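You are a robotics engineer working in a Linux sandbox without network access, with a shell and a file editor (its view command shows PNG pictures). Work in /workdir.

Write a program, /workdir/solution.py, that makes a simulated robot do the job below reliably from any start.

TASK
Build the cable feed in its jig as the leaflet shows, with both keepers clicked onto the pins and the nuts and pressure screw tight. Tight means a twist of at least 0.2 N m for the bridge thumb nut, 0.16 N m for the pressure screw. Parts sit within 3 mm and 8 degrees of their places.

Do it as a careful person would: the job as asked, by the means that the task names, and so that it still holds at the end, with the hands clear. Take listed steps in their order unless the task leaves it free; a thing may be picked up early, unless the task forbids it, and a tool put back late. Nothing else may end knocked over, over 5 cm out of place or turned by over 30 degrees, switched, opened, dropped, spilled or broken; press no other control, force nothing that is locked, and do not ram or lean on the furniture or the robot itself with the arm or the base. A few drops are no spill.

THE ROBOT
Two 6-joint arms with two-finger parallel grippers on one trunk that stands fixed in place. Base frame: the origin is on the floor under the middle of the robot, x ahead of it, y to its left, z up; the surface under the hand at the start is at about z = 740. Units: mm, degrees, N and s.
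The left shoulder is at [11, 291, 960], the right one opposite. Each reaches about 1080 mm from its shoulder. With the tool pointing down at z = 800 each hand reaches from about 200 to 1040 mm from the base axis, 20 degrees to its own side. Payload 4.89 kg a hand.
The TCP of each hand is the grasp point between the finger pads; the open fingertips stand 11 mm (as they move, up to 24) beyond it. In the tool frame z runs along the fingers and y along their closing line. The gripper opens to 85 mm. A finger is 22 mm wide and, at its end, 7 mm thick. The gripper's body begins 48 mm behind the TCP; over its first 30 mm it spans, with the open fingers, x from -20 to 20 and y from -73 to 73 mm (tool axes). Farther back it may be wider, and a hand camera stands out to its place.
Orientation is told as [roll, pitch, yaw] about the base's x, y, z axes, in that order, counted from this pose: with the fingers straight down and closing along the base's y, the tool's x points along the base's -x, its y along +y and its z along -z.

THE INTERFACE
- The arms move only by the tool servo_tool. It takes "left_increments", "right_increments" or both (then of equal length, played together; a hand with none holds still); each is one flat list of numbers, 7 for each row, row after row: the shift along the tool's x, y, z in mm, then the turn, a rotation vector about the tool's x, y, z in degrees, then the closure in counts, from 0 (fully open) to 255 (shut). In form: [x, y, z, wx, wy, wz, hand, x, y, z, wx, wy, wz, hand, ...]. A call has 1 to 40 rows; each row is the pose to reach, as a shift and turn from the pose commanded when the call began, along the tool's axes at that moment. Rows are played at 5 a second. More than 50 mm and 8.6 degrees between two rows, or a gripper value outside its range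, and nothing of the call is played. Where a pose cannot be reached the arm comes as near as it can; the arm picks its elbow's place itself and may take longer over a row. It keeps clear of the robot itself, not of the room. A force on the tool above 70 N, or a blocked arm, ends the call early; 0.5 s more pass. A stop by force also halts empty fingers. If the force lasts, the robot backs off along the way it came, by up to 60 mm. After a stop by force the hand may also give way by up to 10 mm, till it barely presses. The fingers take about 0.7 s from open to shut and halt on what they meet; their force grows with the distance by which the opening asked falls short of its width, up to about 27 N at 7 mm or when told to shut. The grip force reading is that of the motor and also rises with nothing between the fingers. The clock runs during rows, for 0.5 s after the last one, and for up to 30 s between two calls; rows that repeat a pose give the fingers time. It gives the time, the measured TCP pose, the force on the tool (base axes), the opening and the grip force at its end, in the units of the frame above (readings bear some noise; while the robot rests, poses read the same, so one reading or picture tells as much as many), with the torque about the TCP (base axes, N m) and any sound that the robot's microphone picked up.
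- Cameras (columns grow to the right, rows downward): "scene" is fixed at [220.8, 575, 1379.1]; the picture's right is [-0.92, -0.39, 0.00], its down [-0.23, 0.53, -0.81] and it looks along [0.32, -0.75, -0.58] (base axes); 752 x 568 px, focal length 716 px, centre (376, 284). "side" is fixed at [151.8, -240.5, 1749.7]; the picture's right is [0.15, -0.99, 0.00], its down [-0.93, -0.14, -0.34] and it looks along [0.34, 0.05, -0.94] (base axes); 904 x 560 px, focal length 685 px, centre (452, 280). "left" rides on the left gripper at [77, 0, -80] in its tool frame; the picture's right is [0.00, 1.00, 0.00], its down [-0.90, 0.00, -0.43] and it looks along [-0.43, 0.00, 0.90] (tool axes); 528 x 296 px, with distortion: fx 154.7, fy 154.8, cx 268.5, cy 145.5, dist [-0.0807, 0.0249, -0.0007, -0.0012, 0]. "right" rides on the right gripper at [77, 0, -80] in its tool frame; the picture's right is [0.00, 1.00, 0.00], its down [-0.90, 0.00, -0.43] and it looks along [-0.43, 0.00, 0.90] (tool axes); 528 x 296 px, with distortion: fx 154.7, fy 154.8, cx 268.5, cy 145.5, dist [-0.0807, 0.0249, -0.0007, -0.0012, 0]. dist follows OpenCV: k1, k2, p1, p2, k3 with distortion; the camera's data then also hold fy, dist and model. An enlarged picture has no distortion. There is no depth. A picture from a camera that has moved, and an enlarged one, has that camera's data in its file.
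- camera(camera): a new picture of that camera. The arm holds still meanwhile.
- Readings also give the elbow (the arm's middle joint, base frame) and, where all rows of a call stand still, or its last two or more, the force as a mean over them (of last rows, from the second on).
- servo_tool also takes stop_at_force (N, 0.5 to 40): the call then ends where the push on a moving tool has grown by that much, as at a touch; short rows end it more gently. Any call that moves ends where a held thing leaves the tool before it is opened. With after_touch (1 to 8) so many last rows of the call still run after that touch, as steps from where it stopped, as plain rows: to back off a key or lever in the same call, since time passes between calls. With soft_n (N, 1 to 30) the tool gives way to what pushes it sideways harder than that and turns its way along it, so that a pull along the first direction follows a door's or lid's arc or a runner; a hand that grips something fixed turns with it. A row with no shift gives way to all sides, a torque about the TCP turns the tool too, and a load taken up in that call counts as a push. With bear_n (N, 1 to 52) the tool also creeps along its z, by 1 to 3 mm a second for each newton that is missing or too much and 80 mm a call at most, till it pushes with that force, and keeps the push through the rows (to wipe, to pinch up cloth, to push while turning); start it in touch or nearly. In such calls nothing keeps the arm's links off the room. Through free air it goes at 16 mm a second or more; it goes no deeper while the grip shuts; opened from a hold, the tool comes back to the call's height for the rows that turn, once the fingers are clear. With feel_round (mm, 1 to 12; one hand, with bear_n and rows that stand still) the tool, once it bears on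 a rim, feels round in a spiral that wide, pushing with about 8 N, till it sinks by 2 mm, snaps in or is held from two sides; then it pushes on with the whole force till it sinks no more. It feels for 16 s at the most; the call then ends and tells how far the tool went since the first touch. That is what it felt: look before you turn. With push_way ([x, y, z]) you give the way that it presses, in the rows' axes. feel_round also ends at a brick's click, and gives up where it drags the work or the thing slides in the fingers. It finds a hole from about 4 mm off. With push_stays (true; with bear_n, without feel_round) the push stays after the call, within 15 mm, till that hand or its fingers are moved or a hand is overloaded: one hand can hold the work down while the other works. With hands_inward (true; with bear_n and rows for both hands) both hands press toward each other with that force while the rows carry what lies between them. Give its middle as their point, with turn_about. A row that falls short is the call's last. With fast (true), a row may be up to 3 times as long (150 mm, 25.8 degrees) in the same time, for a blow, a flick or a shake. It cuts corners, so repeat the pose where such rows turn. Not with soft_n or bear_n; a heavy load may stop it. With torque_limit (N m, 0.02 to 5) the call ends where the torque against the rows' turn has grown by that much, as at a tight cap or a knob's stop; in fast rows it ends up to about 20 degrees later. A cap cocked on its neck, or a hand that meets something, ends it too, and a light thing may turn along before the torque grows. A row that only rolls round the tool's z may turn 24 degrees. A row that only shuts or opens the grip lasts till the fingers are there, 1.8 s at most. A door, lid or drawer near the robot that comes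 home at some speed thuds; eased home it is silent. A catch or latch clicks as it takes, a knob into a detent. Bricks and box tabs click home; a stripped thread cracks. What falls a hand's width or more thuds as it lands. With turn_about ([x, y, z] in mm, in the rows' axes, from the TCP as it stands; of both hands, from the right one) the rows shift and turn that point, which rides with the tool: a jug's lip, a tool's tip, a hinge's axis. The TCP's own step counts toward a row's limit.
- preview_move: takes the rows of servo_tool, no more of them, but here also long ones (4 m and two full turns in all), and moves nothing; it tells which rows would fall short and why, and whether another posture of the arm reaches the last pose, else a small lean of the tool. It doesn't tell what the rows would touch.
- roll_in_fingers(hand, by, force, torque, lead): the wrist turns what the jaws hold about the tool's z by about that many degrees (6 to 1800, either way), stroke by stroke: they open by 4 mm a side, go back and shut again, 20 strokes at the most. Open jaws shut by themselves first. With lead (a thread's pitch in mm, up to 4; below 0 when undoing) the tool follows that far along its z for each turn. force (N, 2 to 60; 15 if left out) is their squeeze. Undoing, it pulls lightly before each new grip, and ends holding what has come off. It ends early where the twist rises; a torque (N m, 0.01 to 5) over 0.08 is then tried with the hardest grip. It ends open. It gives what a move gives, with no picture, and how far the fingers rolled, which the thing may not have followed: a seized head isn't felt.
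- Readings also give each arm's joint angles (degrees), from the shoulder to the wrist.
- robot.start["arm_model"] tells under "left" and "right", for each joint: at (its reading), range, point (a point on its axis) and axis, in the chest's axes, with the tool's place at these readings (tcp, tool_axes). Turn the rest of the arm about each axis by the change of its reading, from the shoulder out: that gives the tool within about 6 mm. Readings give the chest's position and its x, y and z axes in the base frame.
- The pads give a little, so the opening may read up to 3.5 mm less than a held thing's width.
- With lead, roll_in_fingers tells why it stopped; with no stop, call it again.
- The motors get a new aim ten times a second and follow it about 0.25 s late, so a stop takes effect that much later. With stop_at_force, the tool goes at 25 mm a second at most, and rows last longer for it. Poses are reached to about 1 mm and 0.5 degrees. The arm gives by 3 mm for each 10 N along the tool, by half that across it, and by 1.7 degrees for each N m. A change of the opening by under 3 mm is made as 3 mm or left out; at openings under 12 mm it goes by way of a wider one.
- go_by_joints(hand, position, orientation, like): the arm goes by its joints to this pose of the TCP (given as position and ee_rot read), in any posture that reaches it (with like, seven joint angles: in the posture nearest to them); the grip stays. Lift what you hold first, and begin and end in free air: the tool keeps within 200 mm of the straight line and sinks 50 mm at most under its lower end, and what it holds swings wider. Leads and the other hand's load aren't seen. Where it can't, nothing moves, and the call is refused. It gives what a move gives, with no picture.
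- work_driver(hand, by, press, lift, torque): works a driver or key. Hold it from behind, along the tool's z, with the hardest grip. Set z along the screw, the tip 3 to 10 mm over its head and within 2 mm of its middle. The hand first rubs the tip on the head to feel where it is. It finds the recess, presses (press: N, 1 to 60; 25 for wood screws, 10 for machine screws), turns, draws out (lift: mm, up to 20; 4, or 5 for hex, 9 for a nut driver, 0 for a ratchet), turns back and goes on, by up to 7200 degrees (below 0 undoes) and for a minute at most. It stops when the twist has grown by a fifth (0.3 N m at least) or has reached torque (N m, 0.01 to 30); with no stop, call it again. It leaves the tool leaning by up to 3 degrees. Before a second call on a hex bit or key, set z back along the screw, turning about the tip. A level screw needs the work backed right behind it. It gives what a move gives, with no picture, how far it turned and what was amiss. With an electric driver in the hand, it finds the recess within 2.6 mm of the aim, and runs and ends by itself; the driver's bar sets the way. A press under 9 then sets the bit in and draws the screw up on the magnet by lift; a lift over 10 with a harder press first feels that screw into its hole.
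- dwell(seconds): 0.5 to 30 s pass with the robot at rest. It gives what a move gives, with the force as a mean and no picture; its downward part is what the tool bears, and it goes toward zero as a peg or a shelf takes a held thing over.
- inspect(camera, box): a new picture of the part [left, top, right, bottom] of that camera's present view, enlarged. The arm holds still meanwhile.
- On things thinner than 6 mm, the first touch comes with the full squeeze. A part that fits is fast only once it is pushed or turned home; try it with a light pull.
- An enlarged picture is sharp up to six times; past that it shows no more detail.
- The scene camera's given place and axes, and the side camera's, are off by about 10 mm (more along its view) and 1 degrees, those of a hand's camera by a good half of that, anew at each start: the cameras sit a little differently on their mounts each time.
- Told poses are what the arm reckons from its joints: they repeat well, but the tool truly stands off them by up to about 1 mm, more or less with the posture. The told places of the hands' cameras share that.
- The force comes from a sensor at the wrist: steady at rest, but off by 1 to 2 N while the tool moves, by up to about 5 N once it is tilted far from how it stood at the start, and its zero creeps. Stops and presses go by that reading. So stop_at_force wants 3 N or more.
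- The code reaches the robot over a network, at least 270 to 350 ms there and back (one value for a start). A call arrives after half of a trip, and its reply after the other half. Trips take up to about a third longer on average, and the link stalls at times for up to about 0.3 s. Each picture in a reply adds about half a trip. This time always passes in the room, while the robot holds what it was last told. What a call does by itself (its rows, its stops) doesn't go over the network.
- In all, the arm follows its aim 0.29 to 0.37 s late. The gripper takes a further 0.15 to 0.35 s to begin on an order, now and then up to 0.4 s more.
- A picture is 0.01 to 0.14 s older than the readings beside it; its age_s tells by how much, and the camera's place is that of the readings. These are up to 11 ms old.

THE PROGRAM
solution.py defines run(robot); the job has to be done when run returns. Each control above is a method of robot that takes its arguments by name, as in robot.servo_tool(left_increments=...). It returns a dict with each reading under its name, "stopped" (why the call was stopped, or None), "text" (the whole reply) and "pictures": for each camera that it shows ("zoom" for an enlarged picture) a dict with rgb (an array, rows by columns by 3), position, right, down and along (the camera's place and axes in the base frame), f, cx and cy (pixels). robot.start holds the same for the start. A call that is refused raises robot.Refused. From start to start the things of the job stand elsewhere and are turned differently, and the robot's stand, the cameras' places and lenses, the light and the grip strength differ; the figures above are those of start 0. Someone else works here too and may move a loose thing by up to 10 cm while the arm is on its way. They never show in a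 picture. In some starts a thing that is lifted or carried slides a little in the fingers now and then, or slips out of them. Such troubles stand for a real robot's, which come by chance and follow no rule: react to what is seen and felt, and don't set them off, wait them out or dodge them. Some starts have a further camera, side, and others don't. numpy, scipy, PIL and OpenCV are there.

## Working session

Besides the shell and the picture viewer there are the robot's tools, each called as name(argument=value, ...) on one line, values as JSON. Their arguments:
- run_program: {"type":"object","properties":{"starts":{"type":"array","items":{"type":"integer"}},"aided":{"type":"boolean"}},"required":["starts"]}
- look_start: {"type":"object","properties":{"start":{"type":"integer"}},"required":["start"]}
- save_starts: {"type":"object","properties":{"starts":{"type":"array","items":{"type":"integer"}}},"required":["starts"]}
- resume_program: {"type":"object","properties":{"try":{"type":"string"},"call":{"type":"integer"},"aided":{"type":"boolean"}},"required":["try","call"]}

Start 0 reads:
clock: 0.0
left_position: [553.2, 90.1, 1073.6]
left_ee_rot: [-0.1, 0.1, 0.0]
left_wrist_force: [0.0, 0.0, 0.0]
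left_torque: [0.0, 0.0, 0.0]
left_width: 85.2
left_grip_force: 0.1
left_joint angles: [20.7, 12.3, 0.0, 86.4, 98.7, 89.9, 20.7]
left_elbow: [142.1, 381.0, 1375.2]
right_position: [533.2, -454.9, 1085.8]
right_ee_rot: [0.1, 0.0, 0.0]
right_wrist_force: [0.0, 0.0, 0.0]
right_torque: [0.0, 0.0, 0.0]
right_width: 85.2
right_grip_force: 0.1
right_joint angles: [-20.7, -4.4, 0.0, 102.6, 98.1, 89.9, -20.7]
right_elbow: [32.0, -402.1, 1384.1]
chest position: [-0.0, -0.2, 959.9]
chest axes: [[1.0, 0.0004, 0.0], [-0.0004, 1.0, 0.0], [0.0, 0.0, 1.0]]
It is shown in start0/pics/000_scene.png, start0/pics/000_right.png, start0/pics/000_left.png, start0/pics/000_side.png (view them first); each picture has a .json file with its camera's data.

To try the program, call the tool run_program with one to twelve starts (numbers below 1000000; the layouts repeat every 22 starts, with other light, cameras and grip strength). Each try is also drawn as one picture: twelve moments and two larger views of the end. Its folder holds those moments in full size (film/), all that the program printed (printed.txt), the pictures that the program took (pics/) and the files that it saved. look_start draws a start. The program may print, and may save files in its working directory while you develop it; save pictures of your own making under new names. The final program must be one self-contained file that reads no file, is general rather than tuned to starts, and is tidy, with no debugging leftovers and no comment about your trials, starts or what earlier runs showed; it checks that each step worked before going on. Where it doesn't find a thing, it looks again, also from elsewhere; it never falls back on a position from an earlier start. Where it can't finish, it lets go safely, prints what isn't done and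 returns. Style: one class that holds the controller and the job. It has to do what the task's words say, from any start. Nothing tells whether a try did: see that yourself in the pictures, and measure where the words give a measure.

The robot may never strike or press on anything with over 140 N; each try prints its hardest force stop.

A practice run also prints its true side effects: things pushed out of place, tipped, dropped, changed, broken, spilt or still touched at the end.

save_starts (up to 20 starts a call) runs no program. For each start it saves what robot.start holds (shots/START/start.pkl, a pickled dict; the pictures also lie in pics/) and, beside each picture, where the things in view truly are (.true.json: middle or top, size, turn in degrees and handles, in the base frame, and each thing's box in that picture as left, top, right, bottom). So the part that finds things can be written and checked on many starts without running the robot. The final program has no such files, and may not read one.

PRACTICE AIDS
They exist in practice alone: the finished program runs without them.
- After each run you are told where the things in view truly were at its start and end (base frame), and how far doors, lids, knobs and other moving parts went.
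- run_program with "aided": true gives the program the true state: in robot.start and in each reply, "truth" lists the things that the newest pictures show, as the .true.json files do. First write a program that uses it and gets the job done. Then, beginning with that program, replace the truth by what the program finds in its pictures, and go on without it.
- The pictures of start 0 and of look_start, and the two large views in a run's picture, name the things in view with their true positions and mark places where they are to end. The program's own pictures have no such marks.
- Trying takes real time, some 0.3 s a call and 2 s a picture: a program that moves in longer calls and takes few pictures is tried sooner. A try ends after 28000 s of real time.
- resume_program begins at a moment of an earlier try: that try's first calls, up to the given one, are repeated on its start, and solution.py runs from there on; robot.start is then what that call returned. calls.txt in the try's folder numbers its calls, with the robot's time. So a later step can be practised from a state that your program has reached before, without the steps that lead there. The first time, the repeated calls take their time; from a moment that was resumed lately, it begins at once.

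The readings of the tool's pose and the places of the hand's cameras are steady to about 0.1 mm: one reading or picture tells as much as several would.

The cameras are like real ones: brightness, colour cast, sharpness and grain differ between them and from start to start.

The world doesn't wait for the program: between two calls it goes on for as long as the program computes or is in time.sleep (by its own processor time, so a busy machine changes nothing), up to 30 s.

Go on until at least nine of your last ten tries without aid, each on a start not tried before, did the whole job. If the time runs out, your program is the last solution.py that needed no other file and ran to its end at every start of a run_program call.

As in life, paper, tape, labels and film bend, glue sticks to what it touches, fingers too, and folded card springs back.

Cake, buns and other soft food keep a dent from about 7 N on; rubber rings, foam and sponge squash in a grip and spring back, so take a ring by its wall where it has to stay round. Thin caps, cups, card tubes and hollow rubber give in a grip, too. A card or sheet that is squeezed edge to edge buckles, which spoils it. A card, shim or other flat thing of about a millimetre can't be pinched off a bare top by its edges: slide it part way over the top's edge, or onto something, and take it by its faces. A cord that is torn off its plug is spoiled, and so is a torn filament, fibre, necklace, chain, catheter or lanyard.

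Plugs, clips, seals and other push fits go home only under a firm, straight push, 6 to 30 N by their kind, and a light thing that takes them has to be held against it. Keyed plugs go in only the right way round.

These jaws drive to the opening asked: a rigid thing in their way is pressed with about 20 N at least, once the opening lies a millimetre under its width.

```bash
cd /workdir; ls -laR . | head -60; nproc; free -g; python3 -c "import cv2, scipy, numpy; print(cv2.__version__, scipy.__version__, numpy.__version__)"
```

```text
.:
total 16
drwxr-xr-x  4 agent agent 4096 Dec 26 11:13 .
drwxr-xr-x 22 root  root  4096 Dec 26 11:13 ..
drwxr-xr-x  2 agent agent 4096 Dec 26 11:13 pics
drwxr-xr-x  3 agent agent 4096 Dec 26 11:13 start0

./pics:
total 8
drwxr-xr-x 2 agent agent 4096 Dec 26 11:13 .
drwxr-xr-x 4 agent agent 4096 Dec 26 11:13 ..

./start0:
total 12
drwxr-xr-x 3 agent agent 4096 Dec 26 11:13 .
drwxr-xr-x 4 agent agent 4096 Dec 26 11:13 ..
drwxr-xr-x 2 agent agent 4096 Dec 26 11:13 pics

./start0/pics:
total 1688
drwxr-xr-x 2 agent agent   4096 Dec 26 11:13 .
drwxr-xr-x 3 agent agent   4096 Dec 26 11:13 ..
-rw-r--r-- 1 agent agent    271 Jan  1  1970 000_left.json
-rw-r--r-- 1 agent agent 242347 Jan  1  1970 000_left.png
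-rw-r--r-- 1 agent agent    269 Jan  1  1970 000_right.json
-rw-r--r-- 1 agent agent 256068 Jan  1  1970 000_right.png
-rw-r--r-- 1 agent agent    194 Jan  1  1970 000_scene.json
-rw-r--r-- 1 agent agent 555132 Jan  1  1970 000_scene.png
-rw-r--r-- 1 agent agent    195 Jan  1  1970 000_side.json
-rw-r--r-- 1 agent agent 639926 Jan  1  1970 000_side.png
2
               total        used        free      shared  buff/cache   available
Mem:               3           0           3           0           0           3
Swap:              0           0           0
4.12.0 1.16.1 2.3.5
```

View /workdir/start0/pics/000_scene.png

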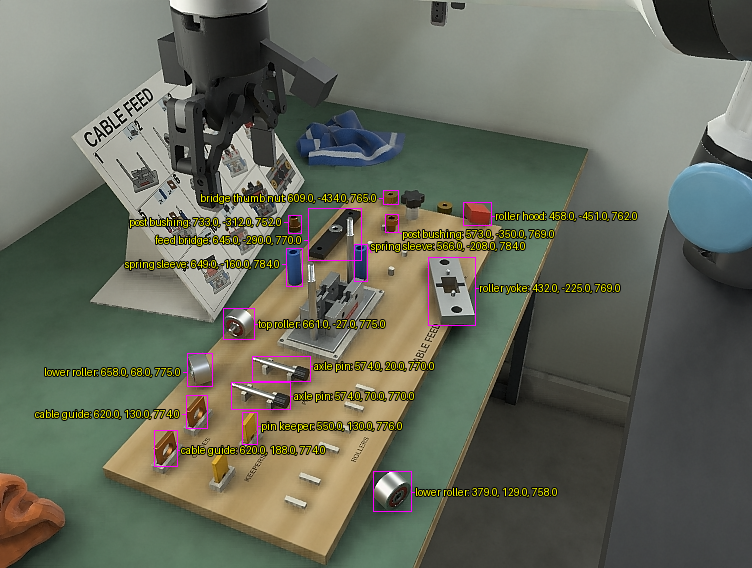

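View /workdir/start0/pics/000_right.png

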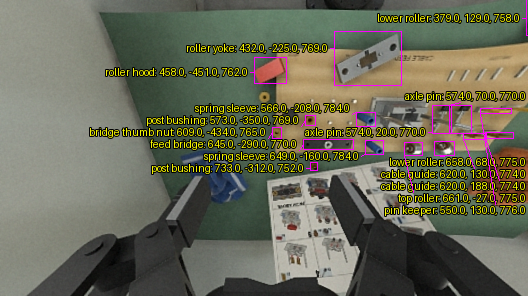

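View /workdir/start0/pics/000_left.png

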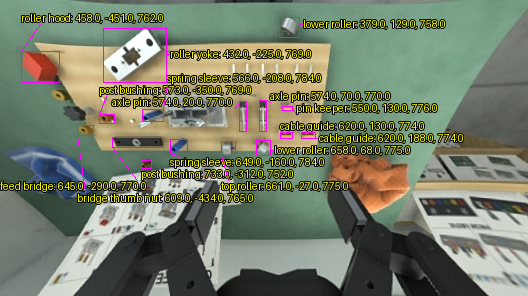

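View /workdir/start0/pics/000_side.png

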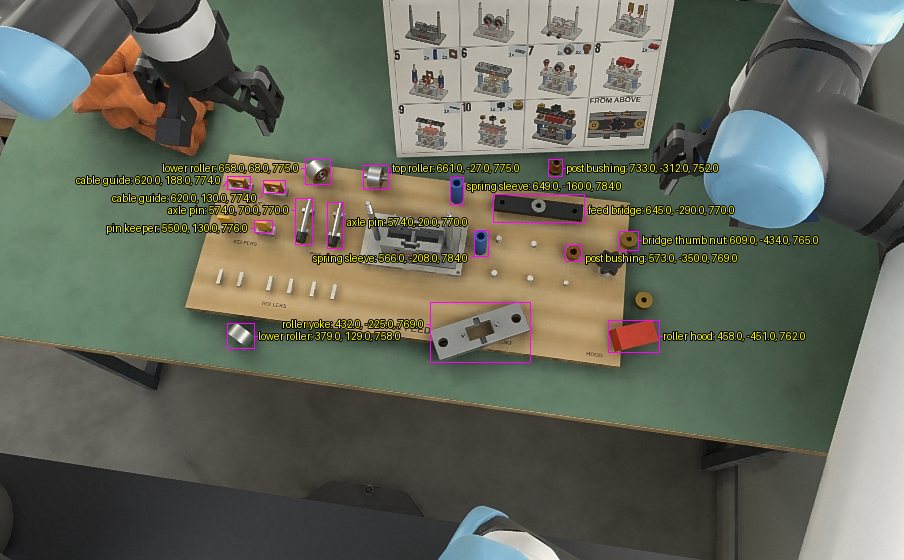

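save_starts(starts=[0,1,2,3,4,5,6,7,8,9,10,11,12,13,14,15,16,17,18,19])

```text
shots/0: start.pkl, pics/000_scene.true.json, pics/000_right.true.json, pics/000_left.true.json, pics/000_side.true.json
shots/1: start.pkl, pics/000_scene.true.json, pics/000_right.true.json, pics/000_left.true.json, pics/000_side.true.json
shots/2: start.pkl, pics/000_scene.true.json, pics/000_right.true.json, pics/000_left.true.json, pics/000_side.true.json
shots/3: start.pkl, pics/000_scene.true.json, pics/000_right.true.json, pics/000_left.true.json, pics/000_side.true.json
shots/4: start.pkl, pics/000_scene.true.json, pics/000_right.true.json, pics/000_left.true.json, pics/000_side.true.json
shots/5: start.pkl, pics/000_scene.true.json, pics/000_right.true.json, pics/000_left.true.json, pics/000_side.true.json
shots/6: start.pkl, pics/000_scene.true.json, pics/000_right.true.json, pics/000_left.true.json, pics/000_side.true.json
shots/7: start.pkl, pics/000_scene.true.json, pics/000_right.true.json, pics/000_left.true.json, pics/000_side.true.json
shots/8: start.pkl, pics/000_scene.true.json, pics/000_right.true.json, pics/000_left.true.json, pics/000_side.true.json
shots/9: start.pkl, pics/000_scene.true.json, pics/000_right.true.json, pics/000_left.true.json, pics/000_side.true.json
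shots/10: start.pkl, pics/000_scene.true.json, pics/000_right.true.json, pics/000_left.true.json, pics/000_side.true.json
shots/11: start.pkl, pics/000_scene.true.json, pics/000_right.true.json, pics/000_left.true.json, pics/000_side.true.json
shots/12: start.pkl, pics/000_scene.true.json, pics/000_right.true.json, pics/000_left.true.json, pics/000_side.true.json
shots/13: start.pkl, pics/000_scene.true.json, pics/000_right.true.json, pics/000_left.true.json, pics/000_side.true.json
shots/14: start.pkl, pics/000_scene.true.json, pics/000_right.true.json, pics/000_left.true.json, pics/000_side.true.json
shots/15: start.pkl, pics/000_scene.true.json, pics/000_right.true.json, pics/000_left.true.json, pics/000_side.true.json
shots/16: start.pkl, pics/000_scene.true.json, pics/000_right.true.json, pics/000_left.true.json, pics/000_side.true.json
shots/17: start.pkl, pics/000_scene.true.json, pics/000_right.true.json, pics/000_left.true.json, pics/000_side.true.json
shots/18: start.pkl, pics/000_scene.true.json, pics/000_right.true.json, pics/000_left.true.json, pics/000_side.true.json
shots/19: start.pkl, pics/000_scene.true.json, pics/000_right.true.json, pics/000_left.true.json, pics/000_side.true.json
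```

```bash
cd /workdir; cat start0/pics/*.json; ls -R shots | head -40
```

```text
{"position": [476.8, 90.7, 1154.1], "right": [-0.0014, 1.0, -0.0007], "down": [0.9029, 0.0016, 0.4299], "along": [0.4299, -0.0, -0.9029], "f": 154.7, "cx": 268.5, "cy": 145.5, "fy": 154.8, "dist": [-0.0807, 0.0249, -0.0007, -0.0012, 0], "model": "radial", "age_s": 0.025}{"position": [456.4, -455.2, 1166.4], "right": [-0.0009, 1.0, 0.0018], "down": [0.9027, 0.0, 0.4302], "along": [0.4302, 0.002, -0.9027], "f": 154.7, "cx": 268.5, "cy": 145.5, "fy": 154.8, "dist": [-0.0807, 0.0249, -0.0007, -0.0012, 0], "model": "radial", "age_s": 0.03}{"position": [220.8, 575.0, 1379.1], "right": [-0.9194, -0.3932, 0.0], "down": [-0.2285, 0.5342, -0.8139], "along": [0.32, -0.7483, -0.581], "f": 715.7, "cx": 376.0, "cy": 284.0, "age_s": 0.091}{"position": [151.8, -240.5, 1749.7], "right": [0.1501, -0.9887, 0.0], "down": [-0.9293, -0.1411, -0.3412], "along": [0.3374, 0.0512, -0.94], "f": 684.6, "cx": 452.0, "cy": 280.0, "age_s": 0.115}shots:
0
1
10
11
12
13
14
15
16
17
18
19
2
3
4
5
6
7
8
9

shots/0:
pics
start.pkl

shots/0/pics:
000_left.json
000_left.png
000_left.true.json
000_right.json
000_right.png
000_right.true.json
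000_scene.json
000_scene.png
000_scene.true.json
000_side.json
000_side.png
000_side.true.json
```

save_starts(starts=[20,21,22,23])

```text
shots/20: start.pkl, pics/000_scene.true.json, pics/000_right.true.json, pics/000_left.true.json, pics/000_side.true.json
shots/21: start.pkl, pics/000_scene.true.json, pics/000_right.true.json, pics/000_left.true.json, pics/000_side.true.json
shots/22: start.pkl, pics/000_scene.true.json, pics/000_right.true.json, pics/000_left.true.json, pics/000_side.true.json
shots/23: start.pkl, pics/000_scene.true.json, pics/000_right.true.json, pics/000_left.true.json, pics/000_side.true.json
```

```bash
cd /workdir; cat shots/0/pics/000_side.true.json | head -c 7000; echo; python3 -c "
import pickle
d=pickle.load(open('shots/0/start.pkl','rb'))
for k,v in d.items():
    if k=='pictures':
        for c,p in v.items(): print(c,{a:(b if a!='rgb' else b.shape) for a,b in p.items()})
    else: print(k,':',v)
"
```

```text
{"time_s": 0.0, "things": [{"name": "lower roller", "centre": [658.0, 68.0, 775.0], "size": [36.0, 20.0, 36.0], "yaw": 141.0, "tilt": 12, "foot_top_z": [754.0, 796.0], "box": [305, 159, 330, 184]}, {"name": "axle pin", "centre": [574.0, 20.0, 770.0], "size": [16.0, 76.0, 16.0], "yaw": -90.0, "tilt": 0, "foot_top_z": [762.0, 778.0], "box": [327, 202, 343, 248]}, {"name": "cable guide", "centre": [620.0, 130.0, 774.0], "size": [28.0, 6.0, 34.0], "yaw": -90.0, "tilt": 0, "foot_top_z": [757.0, 791.0], "box": [263, 180, 285, 193]}, {"name": "spring sleeve", "centre": [649.0, -160.0, 784.0], "size": [20.0, 20.0, 54.0], "yaw": 122.0, "tilt": 0, "foot_top_z": [757.0, 811.0], "box": [450, 177, 463, 204]}, {"name": "post bushing", "centre": [573.0, -350.0, 769.0], "size": [22.0, 22.0, 24.0], "yaw": -21.0, "tilt": 0, "foot_top_z": [757.0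, 781.0], "box": [565, 245, 581, 261]}, {"name": "lower roller", "centre": [379.0, 129.0, 758.0], "size": [36.0, 20.0, 36.0], "yaw": 63.0, "tilt": 0, "foot_top_z": [740.0, 776.0], "box": [227, 323, 254, 348]}, {"name": "axle pin", "centre": [574.0, 70.0, 770.0], "size": [16.0, 76.0, 16.0], "yaw": -90.0, "tilt": 0, "foot_top_z": [762.0, 778.0], "box": [295, 198, 312, 244]}, {"name": "cable guide", "centre": [620.0, 188.0, 774.0], "size": [28.0, 6.0, 34.0], "yaw": -90.0, "tilt": 0, "foot_top_z": [757.0, 791.0], "box": [227, 176, 250, 189]}, {"name": "spring sleeve", "centre": [566.0, -208.0, 784.0], "size": [20.0, 20.0, 54.0], "yaw": 31.0, "tilt": 0, "foot_top_z": [757.0, 811.0], "box": [474, 230, 488, 256]}, {"name": "post bushing", "centre": [733.0, -312.0, 752.0], "size": [22.0, 22.0, 24.0], "yaw": 82.0, "tilt": 180, "foot_top_z": [740.0, 764.0], "box": [548, 159, 562, 176]}, {"name": "roller yoke", "centre": [432.0, -225.0, 769.0], "size": [140.0, 46.0, 24.0], "yaw": 117.0, "tilt": 0, "foot_top_z": [757.0, 781.0], "box": [430, 302, 530, 362]}, {"name": "top roller", "centre": [661.0, -27.0, 775.0], "size": [35.0, 40.0, 35.0], "yaw": -2.0, "tilt": 0, "foot_top_z": [757.0, 792.0], "box": [363, 165, 388, 189]}, {"name": "roller hood", "centre": [458.0, -451.0, 762.0], "size": [66.0, 32.0, 20.0], "yaw": -65.0, "tilt": 20, "foot_top_z": [740.0, 784.0], "box": [608, 320, 659, 352]}, {"name": "feed bridge", "centre": [645.0, -290.0, 770.0], "size": [140.0, 26.0, 14.0], "yaw": -90.0, "tilt": 0, "foot_top_z": [763.0, 777.0], "box": [493, 194, 584, 222]}, {"name": "pin keeper", "centre": [550.0, 130.0, 776.0], "size": [20.0, 5.0, 39.0], "yaw": -90.0, "tilt": 0, "foot_top_z": [757.0, 796.0], "box": [254, 220, 272, 232]}, {"name": "bridge thumb nut", "centre": [609.0, -434.0, 765.0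], "size": [26.0, 26.0, 16.0], "yaw": -94.0, "tilt": 0, "foot_top_z": [757.0, 773.0], "box": [619, 231, 638, 250]}]}
stopped : None
text : clock: 0.0
left_position: [553.2, 90.1, 1073.6]
left_ee_rot: [-0.1, 0.1, 0.0]
left_wrist_force: [0.0, 0.0, 0.0]
left_torque: [0.0, 0.0, 0.0]
left_width: 85.2
left_grip_force: 0.1
left_joint angles: [20.7, 12.3, 0.0, 86.4, 98.7, 89.9, 20.7]
left_elbow: [142.1, 381.0, 1375.2]
right_position: [533.2, -454.9, 1085.8]
right_ee_rot: [0.1, 0.0, 0.0]
right_wrist_force: [0.0, 0.0, 0.0]
right_torque: [0.0, 0.0, 0.0]
right_width: 85.2
right_grip_force: 0.1
right_joint angles: [-20.7, -4.4, 0.0, 102.6, 98.1, 89.9, -20.7]
right_elbow: [32.0, -402.1, 1384.1]
chest position: [-0.0, -0.2, 959.9]
chest axes: [[1.0, 0.0004, 0.0], [-0.0004, 1.0, 0.0], [0.0, 0.0, 1.0]]
clock : 0.0
left_position : [553.2, 90.1, 1073.6]
left_ee_rot : [-0.1, 0.1, 0.0]
left_wrist_force : [0.0, 0.0, 0.0]
left_torque : [0.0, 0.0, 0.0]
left_width : 85.2
left_grip_force : 0.1
left_joint angles : [20.7, 12.3, 0.0, 86.4, 98.7, 89.9, 20.7]
left_elbow : [142.1, 381.0, 1375.2]
right_position : [533.2, -454.9, 1085.8]
right_ee_rot : [0.1, 0.0, 0.0]
right_wrist_force : [0.0, 0.0, 0.0]
right_torque : [0.0, 0.0, 0.0]
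right_width : 85.2
right_grip_force : 0.1
right_joint angles : [-20.7, -4.4, 0.0, 102.6, 98.1, 89.9, -20.7]
right_elbow : [32.0, -402.1, 1384.1]
chest position : [-0.0, -0.2, 959.9]
chest axes : [[1.0, 0.0004, 0.0], [-0.0004, 1.0, 0.0], [0.0, 0.0, 1.0]]
scene {'position': array([ 220.8,  575. , 1379.1]), 'right': array([-0.9194, -0.3932,  0.    ]), 'down': array([-0.2285,  0.5342, -0.8139]), 'along': array([ 0.32  , -0.7483, -0.581 ]), 'f': 715.7, 'cx': 376.0, 'cy': 284.0, 'age_s': 0.091, 'rgb': (568, 752, 3)}
right {'position': array([ 456.4, -455.2, 1166.4]), 'right': array([-9.0e-04,  1.0e+00,  1.8e-03]), 'down': array([0.9027, 0.    , 0.4302]), 'along': array([ 0.4302,  0.002 , -0.9027]), 'f': 154.7, 'cx': 268.5, 'cy': 145.5, 'fy': 154.8, 'dist': array([-0.0807,  0.0249, -0.0007, -0.0012,  0.    ]), 'model': 'radial', 'age_s': 0.03, 'rgb': (296, 528, 3)}
left {'position': array([ 476.8,   90.7, 1154.1]), 'right': array([-1.4e-03,  1.0e+00, -7.0e-04]), 'down': array([0.9029, 0.0016, 0.4299]), 'along': array([ 0.4299, -0.    , -0.9029]), 'f': 154.7, 'cx': 268.5, 'cy': 145.5, 'fy': 154.8, 'dist': array([-0.0807,  0.0249, -0.0007, -0.0012,  0.    ]), 'model': 'radial', 'age_s': 0.025, 'rgb': (296, 528, 3)}
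side {'position': array([ 151.8, -240.5, 1749.7]), 'right': array([ 0.1501, -0.9887,  0.    ]), 'down': array([-0.9293, -0.1411, -0.3412]), 'along': array([ 0.3374,  0.0512, -0.94  ]), 'f': 684.6, 'cx': 452.0, 'cy': 280.0, 'age_s': 0.115, 'rgb': (560, 904, 3)}
arm_model : {'left': {'at': [20.71, 12.35, 0.0, 86.39, 98.71, 89.9, 20.74], 'range': [[-170.0, 170.0], [-95.0, 112.0], [0.0, 0.0], [2.0, 164.0], [-66.0, 273.0], [-170.0, 170.0], [-175.0, 175.0]], 'point': [[60.0, 420.0, 0.0], [11.2, 290.9, 0.0], [11.2, 290.9, 0.0], [142.5, 381.3, 415.2], [504.9, 244.3, 355.6], [460.0, 125.5, 355.6], [553.4, 90.0, 255.6]], 'axis': [[0.0, 0.0, -1.0], [0.3537, 0.9354, 0.0], [0.0, 0.0, 0.0], [0.3537, 0.9354, 0.0], [-0.3537, -0.9354, 0.0], [0.9354, -0.3537, -0.0005], [0.0011, 0.0014, 1.0]], 'slides': [False, False, False, False, False, False, False], 'tcp': [553.3, 89.8, 113.5], 'tool_axes': [[-1.0, -0.0004, 0.0011], [-0.0004, 1.0, -0.0014], [-0.0011, -0.0014, -1.0]]}, 'right': {'at': [-20.68, -4.42, 0.0, 102.6, 98.11, 89.94, -20.68], 'range': [[-170.0, 170.0], [-95.0, 112.0], [0.0, 0.0], [2.0, 164.0], [-66.0, 273.0], [-170.0, 170.0], [-175.0, 175.0]], 'point': [[60.0, -420.0, 0.0], [108.7, -290.9, 0.0], [108.7, -290.9, 0.0], [31.8, -401.9, 423.7], [394.9, -538.9, 368.0], [439.7, -420.1, 368.0], [533.2, -455.3, 267.8]], 'axis': [[0.0, 0.0, 1.0], [0.3531, 0.9356, 0.0], [0.0, 0.0, 0.0], [0.3531, 0.9356, 0.0], [-0.3531, -0.9356, 0.0], [-0.9356, 0.3531, 0.0012], [-0.0007, 0.0015, -1.0]], 'slides': [False, False, False, False, False, False, False], 'tcp': [533.1, -455.0, 125.8], 'tool_axes': [[-1.0, -0.0001, 0.0007], [-0.0001, 1.0, 0.0015], [-0.0007, 0.0015, -1.0]]}}
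```

```bash
cd /workdir; cat > tl.py <<'E'
import json,glob,sys
def things(s):
    T={}
    for f in glob.glob(f'shots/{s}/pics/*.true.json'):
        d=json.load(open(f))
        for t in d['things']:
            T[(t['name'],tuple(t['centre']))]=t
        for k in d:
            if k not in('things','time_s'): print(k,d[k])
    return [T[k] for k in sorted(T)]
if __name__=='__main__':
  for s in sys.argv[1:]:
    print('start',s)
    for t in things(s):
        print('  ',{k:v for k,v in t.items() if k!='box'})
E
python3 tl.py 0 1 2 | sed "s/'//g"; for s in $(seq 0 23); do echo $s $(ls shots/$s/pics/*.png | wc -l); done | tr '\n' ';'
```

```text
start 0
   {name: axle pin, centre: [574.0, 20.0, 770.0], size: [16.0, 76.0, 16.0], yaw: -90.0, tilt: 0, foot_top_z: [762.0, 778.0]}
   {name: axle pin, centre: [574.0, 70.0, 770.0], size: [16.0, 76.0, 16.0], yaw: -90.0, tilt: 0, foot_top_z: [762.0, 778.0]}
   {name: bridge thumb nut, centre: [609.0, -434.0, 765.0], size: [26.0, 26.0, 16.0], yaw: -94.0, tilt: 0, foot_top_z: [757.0, 773.0]}
   {name: cable guide, centre: [620.0, 130.0, 774.0], size: [28.0, 6.0, 34.0], yaw: -90.0, tilt: 0, foot_top_z: [757.0, 791.0]}
   {name: cable guide, centre: [620.0, 188.0, 774.0], size: [28.0, 6.0, 34.0], yaw: -90.0, tilt: 0, foot_top_z: [757.0, 791.0]}
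   {name: feed bridge, centre: [645.0, -290.0, 770.0], size: [140.0, 26.0, 14.0], yaw: -90.0, tilt: 0, foot_top_z: [763.0, 777.0]}
   {name: lower roller, centre: [379.0, 129.0, 758.0], size: [36.0, 20.0, 36.0], yaw: 63.0, tilt: 0, foot_top_z: [740.0, 776.0]}
   {name: lower roller, centre: [658.0, 68.0, 775.0], size: [36.0, 20.0, 36.0], yaw: 141.0, tilt: 12, foot_top_z: [754.0, 796.0]}
   {name: pin keeper, centre: [550.0, 130.0, 776.0], size: [20.0, 5.0, 39.0], yaw: -90.0, tilt: 0, foot_top_z: [757.0, 796.0]}
   {name: post bushing, centre: [573.0, -350.0, 769.0], size: [22.0, 22.0, 24.0], yaw: -21.0, tilt: 0, foot_top_z: [757.0, 781.0]}
   {name: post bushing, centre: [733.0, -312.0, 752.0], size: [22.0, 22.0, 24.0], yaw: 82.0, tilt: 180, foot_top_z: [740.0, 764.0]}
   {name: roller hood, centre: [458.0, -451.0, 762.0], size: [66.0, 32.0, 20.0], yaw: -65.0, tilt: 20, foot_top_z: [740.0, 784.0]}
   {name: roller yoke, centre: [432.0, -225.0, 769.0], size: [140.0, 46.0, 24.0], yaw: 117.0, tilt: 0, foot_top_z: [757.0, 781.0]}
   {name: spring sleeve, centre: [566.0, -208.0, 784.0], size: [20.0, 20.0, 54.0], yaw: 31.0, tilt: 0, foot_top_z: [757.0, 811.0]}
   {name: spring sleeve, centre: [649.0, -160.0, 784.0], size: [20.0, 20.0, 54.0], yaw: 122.0, tilt: 0, foot_top_z: [757.0, 811.0]}
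   {name: top roller, centre: [661.0, -27.0, 775.0], size: [35.0, 40.0, 35.0], yaw: -2.0, tilt: 0, foot_top_z: [757.0, 792.0]}
start 1
   {name: axle pin, centre: [624.0, 220.0, 770.0], size: [16.0, 76.0, 16.0], yaw: -90.0, tilt: 0, foot_top_z: [762.0, 778.0]}
   {name: axle pin, centre: [624.0, 270.0, 770.0], size: [16.0, 76.0, 16.0], yaw: -90.0, tilt: 0, foot_top_z: [762.0, 778.0]}
   {name: bridge thumb nut, centre: [561.0, -155.0, 765.0], size: [26.0, 26.0, 16.0], yaw: 163.0, tilt: 0, foot_top_z: [757.0, 773.0]}
   {name: cable guide, centre: [670.0, 330.0, 774.0], size: [28.0, 6.0, 34.0], yaw: -90.0, tilt: 0, foot_top_z: [757.0, 791.0]}
   {name: cable guide, centre: [670.0, 388.0, 774.0], size: [28.0, 6.0, 34.0], yaw: -90.0, tilt: 0, foot_top_z: [757.0, 791.0]}
   {name: feed bridge, centre: [695.0, -90.0, 770.0], size: [140.0, 26.0, 14.0], yaw: -90.0, tilt: 0, foot_top_z: [763.0, 777.0]}
   {name: lower roller, centre: [437.0, 343.0, 758.0], size: [36.0, 20.0, 36.0], yaw: -65.0, tilt: 0, foot_top_z: [740.0, 776.0]}
   {name: lower roller, centre: [527.0, 115.0, 775.0], size: [36.0, 20.0, 36.0], yaw: 12.0, tilt: 12, foot_top_z: [754.0, 796.0]}
   {name: pin keeper, centre: [600.0, 330.0, 776.0], size: [20.0, 5.0, 39.0], yaw: -90.0, tilt: 0, foot_top_z: [757.0, 796.0]}
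   {name: post bushing, centre: [558.0, -256.0, 752.0], size: [22.0, 22.0, 24.0], yaw: 136.0, tilt: 0, foot_top_z: [740.0, 764.0]}
   {name: post bushing, centre: [690.0, 9.0, 769.0], size: [22.0, 22.0, 24.0], yaw: 136.0, tilt: 0, foot_top_z: [757.0, 781.0]}
   {name: roller hood, centre: [479.0, -252.0, 757.0], size: [66.0, 32.0, 20.0], yaw: 178.0, tilt: 36, foot_top_z: [740.0, 775.0]}
   {name: roller yoke, centre: [517.0, -29.0, 769.0], size: [140.0, 46.0, 24.0], yaw: -112.0, tilt: 0, foot_top_z: [757.0, 781.0]}
   {name: spring sleeve, centre: [647.0, -102.0, 784.0], size: [20.0, 20.0, 54.0], yaw: 44.0, tilt: 0, foot_top_z: [757.0, 811.0]}
   {name: spring sleeve, centre: [701.0, -204.0, 784.0], size: [20.0, 20.0, 54.0], yaw: 170.0, tilt: 0, foot_top_z: [757.0, 811.0]}
   {name: top roller, centre: [684.0, 114.0, 775.0], size: [35.0, 40.0, 35.0], yaw: -152.0, tilt: 0, foot_top_z: [757.0, 792.0]}
start 2
   {name: axle pin, centre: [674.0, 20.0, 770.0], size: [16.0, 76.0, 16.0], yaw: -90.0, tilt: 0, foot_top_z: [762.0, 778.0]}
   {name: axle pin, centre: [674.0, 70.0, 770.0], size: [16.0, 76.0, 16.0], yaw: -90.0, tilt: 0, foot_top_z: [762.0, 778.0]}
   {name: bridge thumb nut, centre: [539.0, -389.0, 765.0], size: [26.0, 26.0, 16.0], yaw: 131.0, tilt: 0, foot_top_z: [757.0, 773.0]}
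   {name: cable guide, centre: [720.0, 130.0, 774.0], size: [28.0, 6.0, 34.0], yaw: -90.0, tilt: 0, foot_top_z: [757.0, 791.0]}
   {name: cable guide, centre: [720.0, 188.0, 774.0], size: [28.0, 6.0, 34.0], yaw: -90.0, tilt: 0, foot_top_z: [757.0, 791.0]}
   {name: feed bridge, centre: [745.0, -290.0, 770.0], size: [140.0, 26.0, 14.0], yaw: -90.0, tilt: 0, foot_top_z: [763.0, 777.0]}
   {name: lower roller, centre: [479.0, 97.0, 758.0], size: [36.0, 20.0, 36.0], yaw: 154.0, tilt: 0, foot_top_z: [740.0, 776.0]}
   {name: lower roller, centre: [578.0, -94.0, 775.0], size: [36.0, 20.0, 36.0], yaw: 27.0, tilt: 4, foot_top_z: [756.0, 794.0]}
   {name: pin keeper, centre: [650.0, 130.0, 776.0], size: [20.0, 5.0, 39.0], yaw: -90.0, tilt: 0, foot_top_z: [757.0, 796.0]}
   {name: post bushing, centre: [550.0, -273.0, 769.0], size: [22.0, 22.0, 24.0], yaw: 24.0, tilt: 0, foot_top_z: [757.0, 781.0]}
   {name: post bushing, centre: [597.0, -262.0, 769.0], size: [22.0, 22.0, 24.0], yaw: 4.0, tilt: 0, foot_top_z: [757.0, 781.0]}
   {name: roller hood, centre: [653.0, -473.0, 750.0], size: [66.0, 32.0, 20.0], yaw: 138.0, tilt: 0, foot_top_z: [740.0, 760.0]}
   {name: roller yoke, centre: [533.0, -167.0, 769.0], size: [140.0, 46.0, 24.0], yaw: -15.0, tilt: 0, foot_top_z: [757.0, 781.0]}
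   {name: spring sleeve, centre: [629.0, -345.0, 784.0], size: [20.0, 20.0, 54.0], yaw: 13.0, tilt: 0, foot_top_z: [757.0, 811.0]}
   {name: spring sleeve, centre: [738.0, -168.0, 784.0], size: [20.0, 20.0, 54.0], yaw: 101.0, tilt: 0, foot_top_z: [757.0, 811.0]}
   {name: top roller, centre: [471.0, 15.0, 758.0], size: [35.0, 40.0, 35.0], yaw: -4.0, tilt: 135, foot_top_z: [733.0, 783.0]}
0 4;1 4;2 4;3 4;4 4;5 4;6 4;7 4;8 4;9 4;10 4;11 4;12 4;13 4;14 4;15 4;16 4;17 4;18 4;19 4;20 4;21 4;22 4;23 4;
```

```bash
cd /workdir; python3 -c "
import cv2,numpy as np
ims=[]
for s in range(0,12):
    im=cv2.imread(f'shots/{s}/pics/000_scene.png'); im=cv2.resize(im,(600,453)); cv2.putText(im,str(s),(10,30),0,1,(0,0,255),2); ims.append(im)
cv2.imwrite('pics/m1.png',np.vstack([np.hstack(ims[i:i+3]) for i in range(0,12,3)]))
"
```

```text
(no output)
```

View /workdir/pics/m1.png

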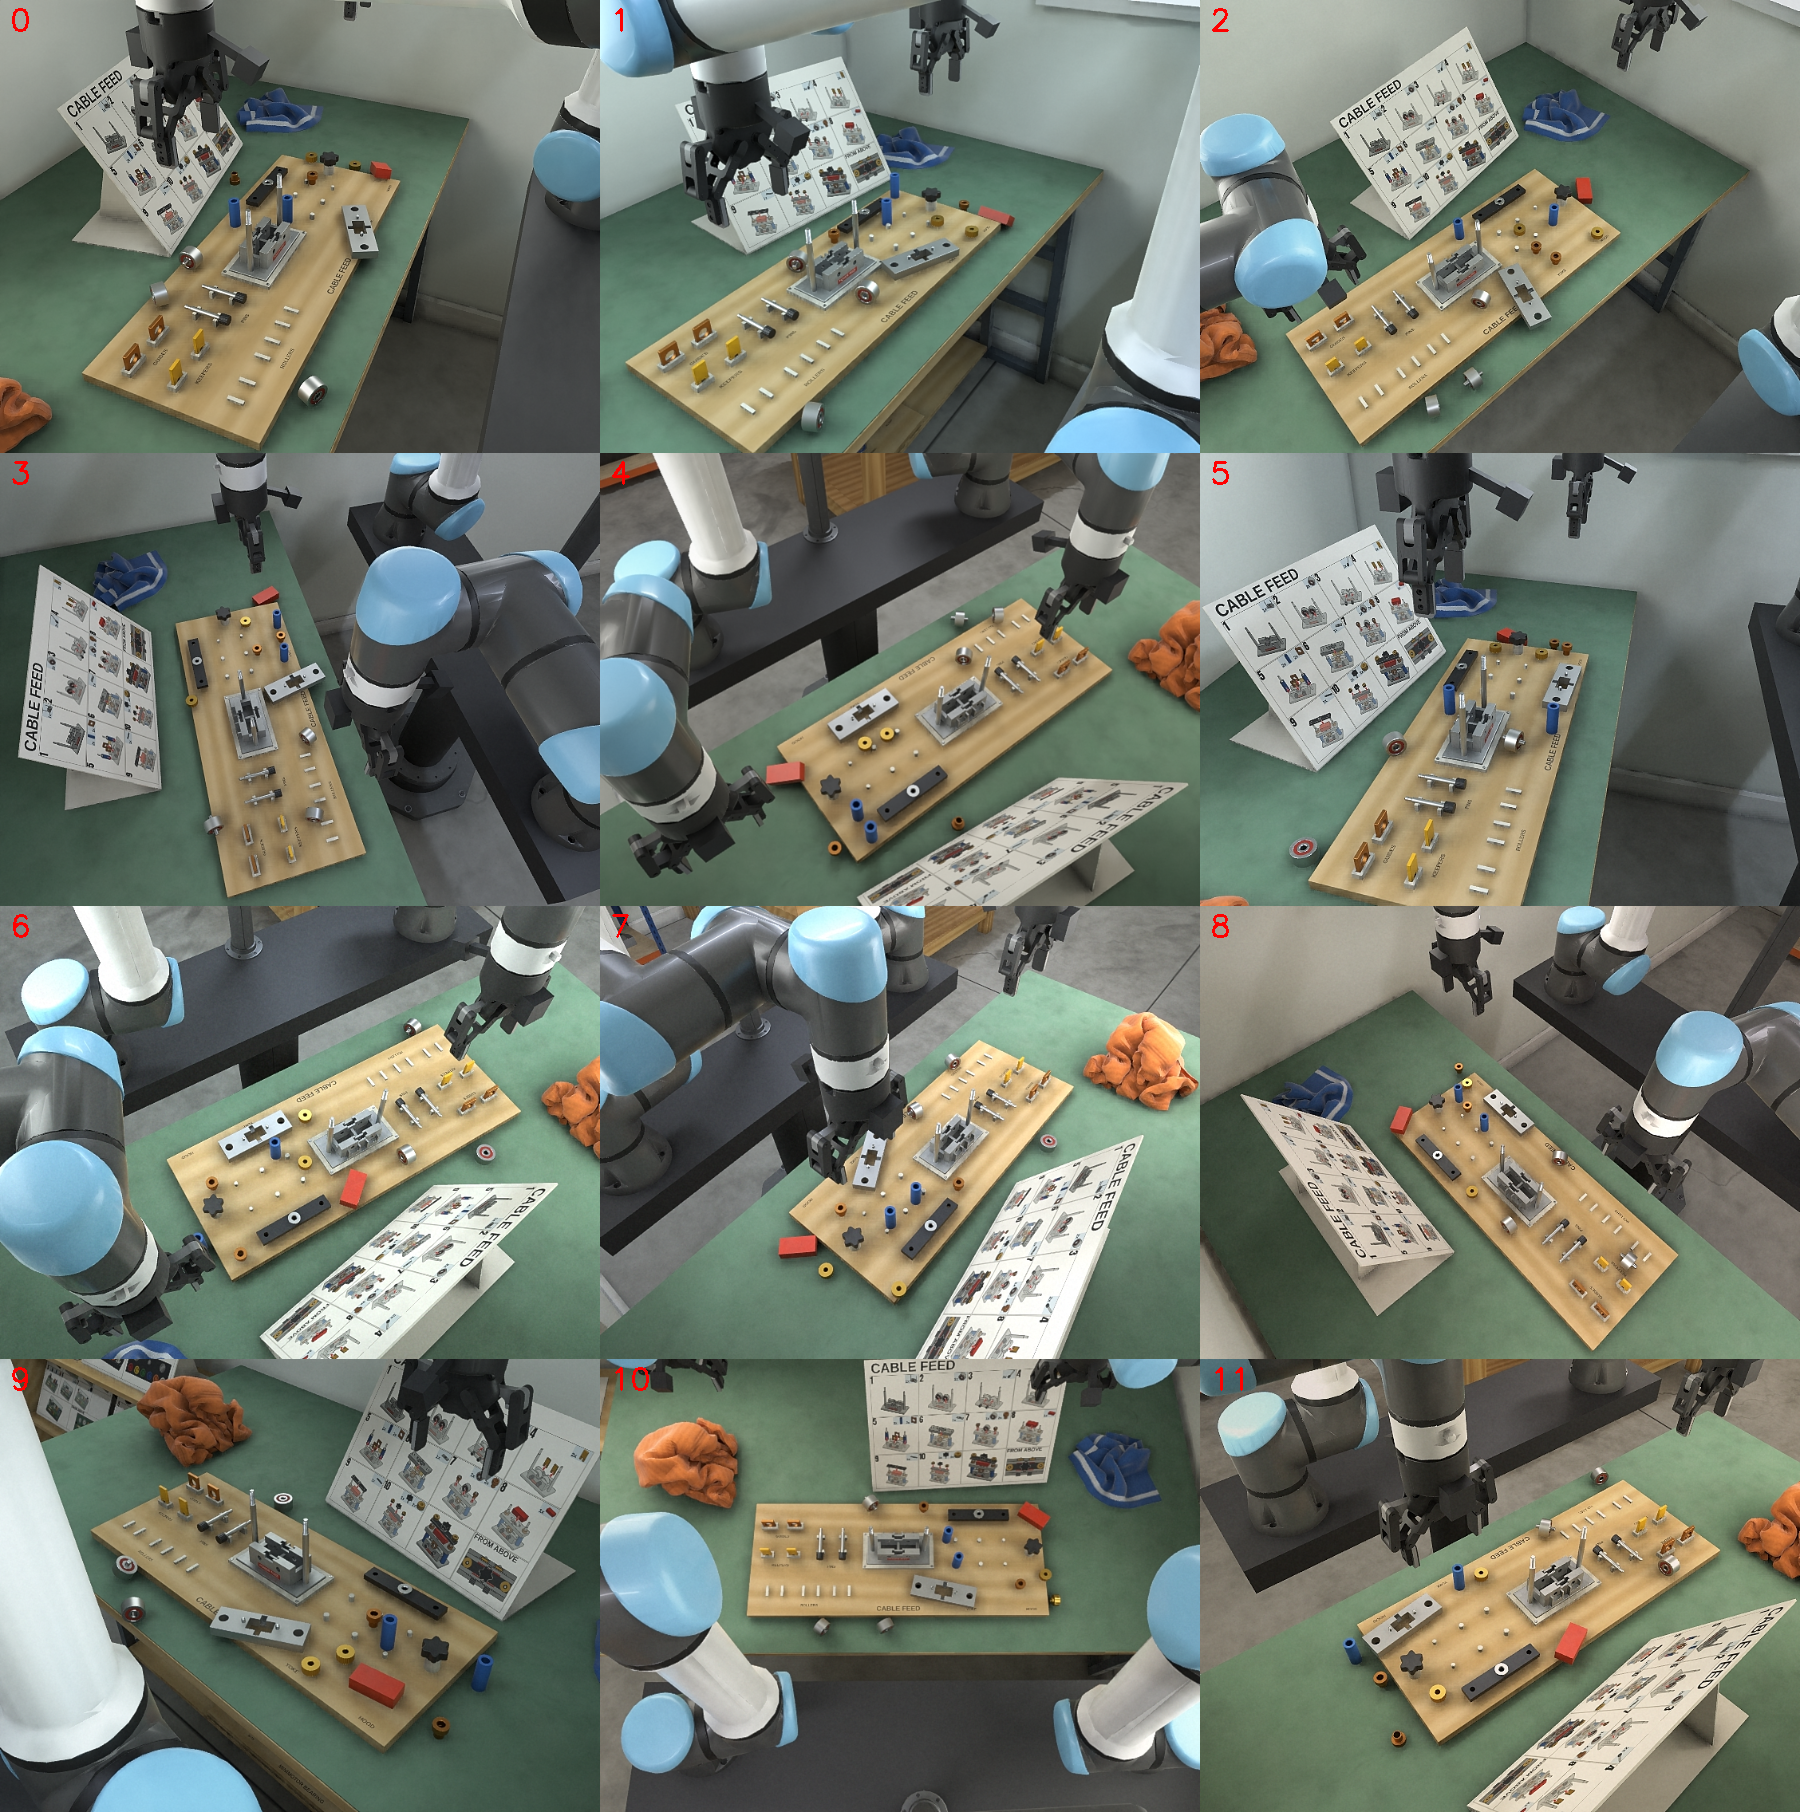

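```bash
cd /workdir; python3 -c "
import cv2,numpy as np
ims=[]
for s in range(12,24):
    im=cv2.imread(f'shots/{s}/pics/000_side.png'); im=cv2.resize(im,(640,396)); cv2.putText(im,str(s),(10,30),0,1,(0,0,255),2); ims.append(im)
cv2.imwrite('pics/m1.png',np.vstack([np.hstack(ims[i:i+3]) for i in range(0,12,3)]))
"
python3 - <<'E'
from tl import things
for s in range(22):
    T=things(s)
    b=[t for t in T if t['name']=='feed bridge'][0]['centre']
    p=[t for t in T if t['name']=='axle pin'][0]
    print(s,'bridge',b,p['yaw'],' | '.join(f"{t['name'].split()[0][:3]}{t['name'].split()[-1][:4]} {t['centre'][0]-b[0]:.0f},{t['centre'][1]-b[1]:.0f},{t['centre'][2]:.0f} t{t['tilt']}" for t in T if t['name'] not in('axle pin','cable guide','pin keeper','feed bridge')))
E
```

```text
0 bridge [645.0, -290.0, 770.0] -90.0 brinut -36,-144,765 t0 | lowroll -266,419,758 t0 | lowroll 13,358,775 t12 | posbush -72,-60,769 t0 | posbush 88,-22,752 t180 | rolhood -187,-161,762 t20 | rolyoke -213,65,769 t0 | sprslee -79,82,784 t0 | sprslee 4,130,784 t0 | toproll 16,263,775 t0
1 bridge [695.0, -90.0, 770.0] -90.0 brinut -134,-65,765 t0 | lowroll -258,433,758 t0 | lowroll -168,205,775 t12 | posbush -137,-166,752 t0 | posbush -5,99,769 t0 | rolhood -216,-162,757 t36 | rolyoke -178,61,769 t0 | sprslee -48,-12,784 t0 | sprslee 6,-114,784 t0 | toproll -11,204,775 t0
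2 bridge [745.0, -290.0, 770.0] -90.0 brinut -206,-99,765 t0 | lowroll -266,387,758 t0 | lowroll -167,196,775 t4 | posbush -195,17,769 t0 | posbush -148,28,769 t0 | rolhood -92,-183,750 t0 | rolyoke -212,123,769 t0 | sprslee -116,-55,784 t0 | sprslee -7,122,784 t0 | toproll -274,305,758 t135
3 bridge [695.0, -140.0, 770.0] -90.0 brinut -138,-92,765 t0 | lowroll -196,259,775 t25 | lowroll -159,422,775 t34 | posbush -211,-18,769 t0 | posbush -145,5,769 t0 | rolhood -211,-175,750 t0 | rolyoke -208,117,769 t0 | sprslee -214,-65,784 t0 | sprslee -204,39,784 t0 | toproll 33,387,775 t0
4 bridge [595.0, -240.0, 770.0] -90.0 brinut -132,-11,765 t0 | lowroll -219,417,775 t2 | lowroll -174,276,775 t28 | posbush -4,-163,752 t0 | posbush 86,33,752 t180 | rolhood -172,-160,762 t20 | rolyoke -188,25,769 t0 | sprslee -27,-100,784 t0 | sprslee 18,-103,784 t0 | toproll -273,352,758 t0
5 bridge [745.0, -140.0, 770.0] -90.0 brinut -141,-103,765 t0 | lowroll 29,256,775 t11 | lowroll 67,472,750 t90 | posbush -189,-132,769 t0 | posbush -156,-170,752 t0 | rolhood -58,-180,750 t0 | rolyoke -204,2,769 t0 | sprslee -208,133,784 t0 | sprslee -20,127,784 t0 | toproll -156,195,775 t0
6 bridge [545.0, -240.0, 770.0] -90.0 brinut -175,130,765 t0 | lowroll 1,247,775 t5 | lowroll 71,389,750 t90 | posbush -136,-94,769 t0 | posbush 9,-112,769 t0 | rolhood 5,124,767 t0 | rolyoke -188,25,769 t0 | sprslee -134,39,784 t0 | sprslee -48,-163,767 t0 | toproll -255,459,758 t0
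7 bridge [595.0, -140.0, 770.0] -90.0 brinut -97,-179,748 t0 | lowroll -229,386,775 t11 | lowroll 69,329,750 t90 | posbush -153,-81,769 t0 | posbush -14,108,769 t0 | rolhood -170,-180,750 t0 | rolyoke -191,46,769 t0 | sprslee -65,-38,784 t0 | sprslee -61,32,784 t0 | toproll -200,203,775 t0
8 bridge [695.0, -240.0, 770.0] -90.0 brinut -2,121,765 t0 | lowroll -206,194,775 t31 | lowroll -9,234,775 t17 | posbush -213,-184,752 t0 | posbush -141,-61,769 t0 | rolhood 3,-141,767 t0 | rolyoke -210,15,769 t0 | sprslee -146,-101,784 t0 | sprslee -137,8,784 t0 | toproll -139,452,775 t0
9 bridge [595.0, -240.0, 770.0] -90.0 brinut -208,3,765 t0 | lowroll -304,282,758 t170 | lowroll 68,331,750 t90 | posbush -164,-179,752 t0 | posbush -79,-3,769 t0 | rolhood -173,-83,767 t0 | rolyoke -204,106,769 t0 | sprslee -99,-44,784 t0 | sprslee -60,-173,767 t0 | toproll -255,378,758 t54
10 bridge [545.0, -140.0, 770.0] -90.0 brinut -146,-141,765 t0 | lowroll -262,351,758 t0 | lowroll -259,214,758 t35 | posbush -170,-82,769 t0 | posbush 18,126,769 t0 | rolhood -2,-128,767 t0 | rolyoke -184,86,769 t0 | sprslee -118,55,784 t0 | sprslee -57,75,784 t0 | toproll 27,248,775 t0
11 bridge [595.0, -290.0, 770.0] -90.0 brinut -29,-104,765 t0 | lowroll -274,479,758 t0 | lowroll 10,386,775 t2 | posbush -112,-163,752 t0 | posbush -10,-190,752 t180 | rolhood 26,128,767 t0 | rolyoke -180,-80,769 t0 | sprslee -197,49,784 t0 | sprslee -181,-177,767 t0 | toproll -208,265,775 t0
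12 bridge [745.0, -190.0, 770.0] -90.0 brinut -119,34,765 t0 | lowroll -260,246,758 t0 | lowroll -211,408,775 t13 | posbush -26,-113,769 t0 | posbush 1,105,769 t0 | rolhood -154,-164,761 t19 | rolyoke -188,25,769 t0 | sprslee -149,133,784 t0 | sprslee -80,-179,767 t0 | toproll -275,351,758 t0
13 bridge [645.0, -190.0, 770.0] -90.0 brinut -214,-41,765 t0 | lowroll -225,370,775 t27 | lowroll -19,257,775 t7 | posbush -166,-28,769 t0 | posbush 86,-73,752 t180 | rolhood -154,-154,764 t24 | rolyoke -187,97,769 t0 | sprslee -167,-72,784 t0 | sprslee -95,-31,784 t0 | toproll -272,251,758 t0
14 bridge [745.0, -140.0, 770.0] -90.0 brinut -61,26,765 t0 | lowroll -158,261,775 t12 | lowroll 59,228,750 t90 | posbush -12,117,769 t0 | posbush 87,-24,752 t180 | rolhood -144,-166,750 t0 | rolyoke -190,70,769 t0 | sprslee -181,-116,784 t0 | sprslee -4,-160,767 t0 | toproll 22,451,775 t0
15 bridge [545.0, -290.0, 770.0] -90.0 brinut -118,-27,765 t0 | lowroll -258,266,758 t0 | lowroll -206,398,775 t9 | posbush -42,72,769 t0 | posbush 2,-118,769 t0 | rolhood -160,-129,767 t0 | rolyoke -188,25,769 t0 | sprslee 13,106,784 t0 | sprslee 63,36,750 t90 | toproll -231,501,775 t0
16 bridge [745.0, -140.0, 770.0] -90.0 brinut -52,17,765 t0 | lowroll -267,256,758 t0 | lowroll -202,489,775 t11 | posbush -207,-193,752 t180 | posbush -49,-40,769 t0 | rolhood -27,-178,750 t0 | rolyoke -213,79,769 t0 | sprslee -171,-63,784 t0 | sprslee 9,120,784 t0 | toproll -266,431,758 t0
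17 bridge [595.0, -240.0, 770.0] -90.0 brinut -90,58,765 t0 | lowroll -274,208,758 t0 | lowroll -22,223,775 t26 | posbush -162,24,769 t0 | posbush -119,-23,769 t0 | rolhood -206,-129,767 t0 | rolyoke -185,127,769 t0 | sprslee -25,-180,767 t0 | sprslee -25,106,784 t0 | toproll 31,412,775 t0
18 bridge [545.0, -190.0, 770.0] -90.0 brinut -72,-178,748 t0 | lowroll -202,211,775 t1 | lowroll 4,270,775 t3 | posbush -118,-32,769 t0 | posbush -24,-106,769 t0 | rolhood -183,-161,761 t23 | rolyoke -214,15,769 t0 | sprslee -16,-157,767 t0 | sprslee 62,59,750 t90 | toproll -231,458,775 t0
19 bridge [695.0, -140.0, 770.0] -90.0 brinut -165,124,765 t0 | lowroll -265,248,750 t90 | lowroll -18,259,775 t12 | posbush -129,23,769 t0 | posbush -117,-158,750 t74 | rolhood -183,-90,767 t0 | rolyoke -188,25,769 t0 | sprslee -89,89,784 t0 | sprslee -16,-102,784 t0 | toproll -256,460,758 t0
20 bridge [645.0, -190.0, 770.0] -90.0 brinut -33,-142,765 t0 | lowroll -272,273,758 t0 | lowroll -155,426,775 t15 | posbush -105,-56,769 t0 | posbush -101,-168,752 t0 | rolhood -156,-173,759 t16 | rolyoke -188,25,769 t0 | sprslee -154,128,784 t0 | sprslee -21,113,784 t0 | toproll -234,349,775 t0
21 bridge [645.0, -240.0, 770.0] -90.0 brinut -183,-176,748 t0 | lowroll -274,460,758 t0 | lowroll 25,383,775 t20 | posbush -118,0,769 t0 | posbush -10,-111,769 t0 | rolhood -61,-184,750 t0 | rolyoke -211,13,769 t0 | sprslee -208,124,784 t0 | sprslee -22,112,784 t0 | toproll -224,190,775 t0
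```

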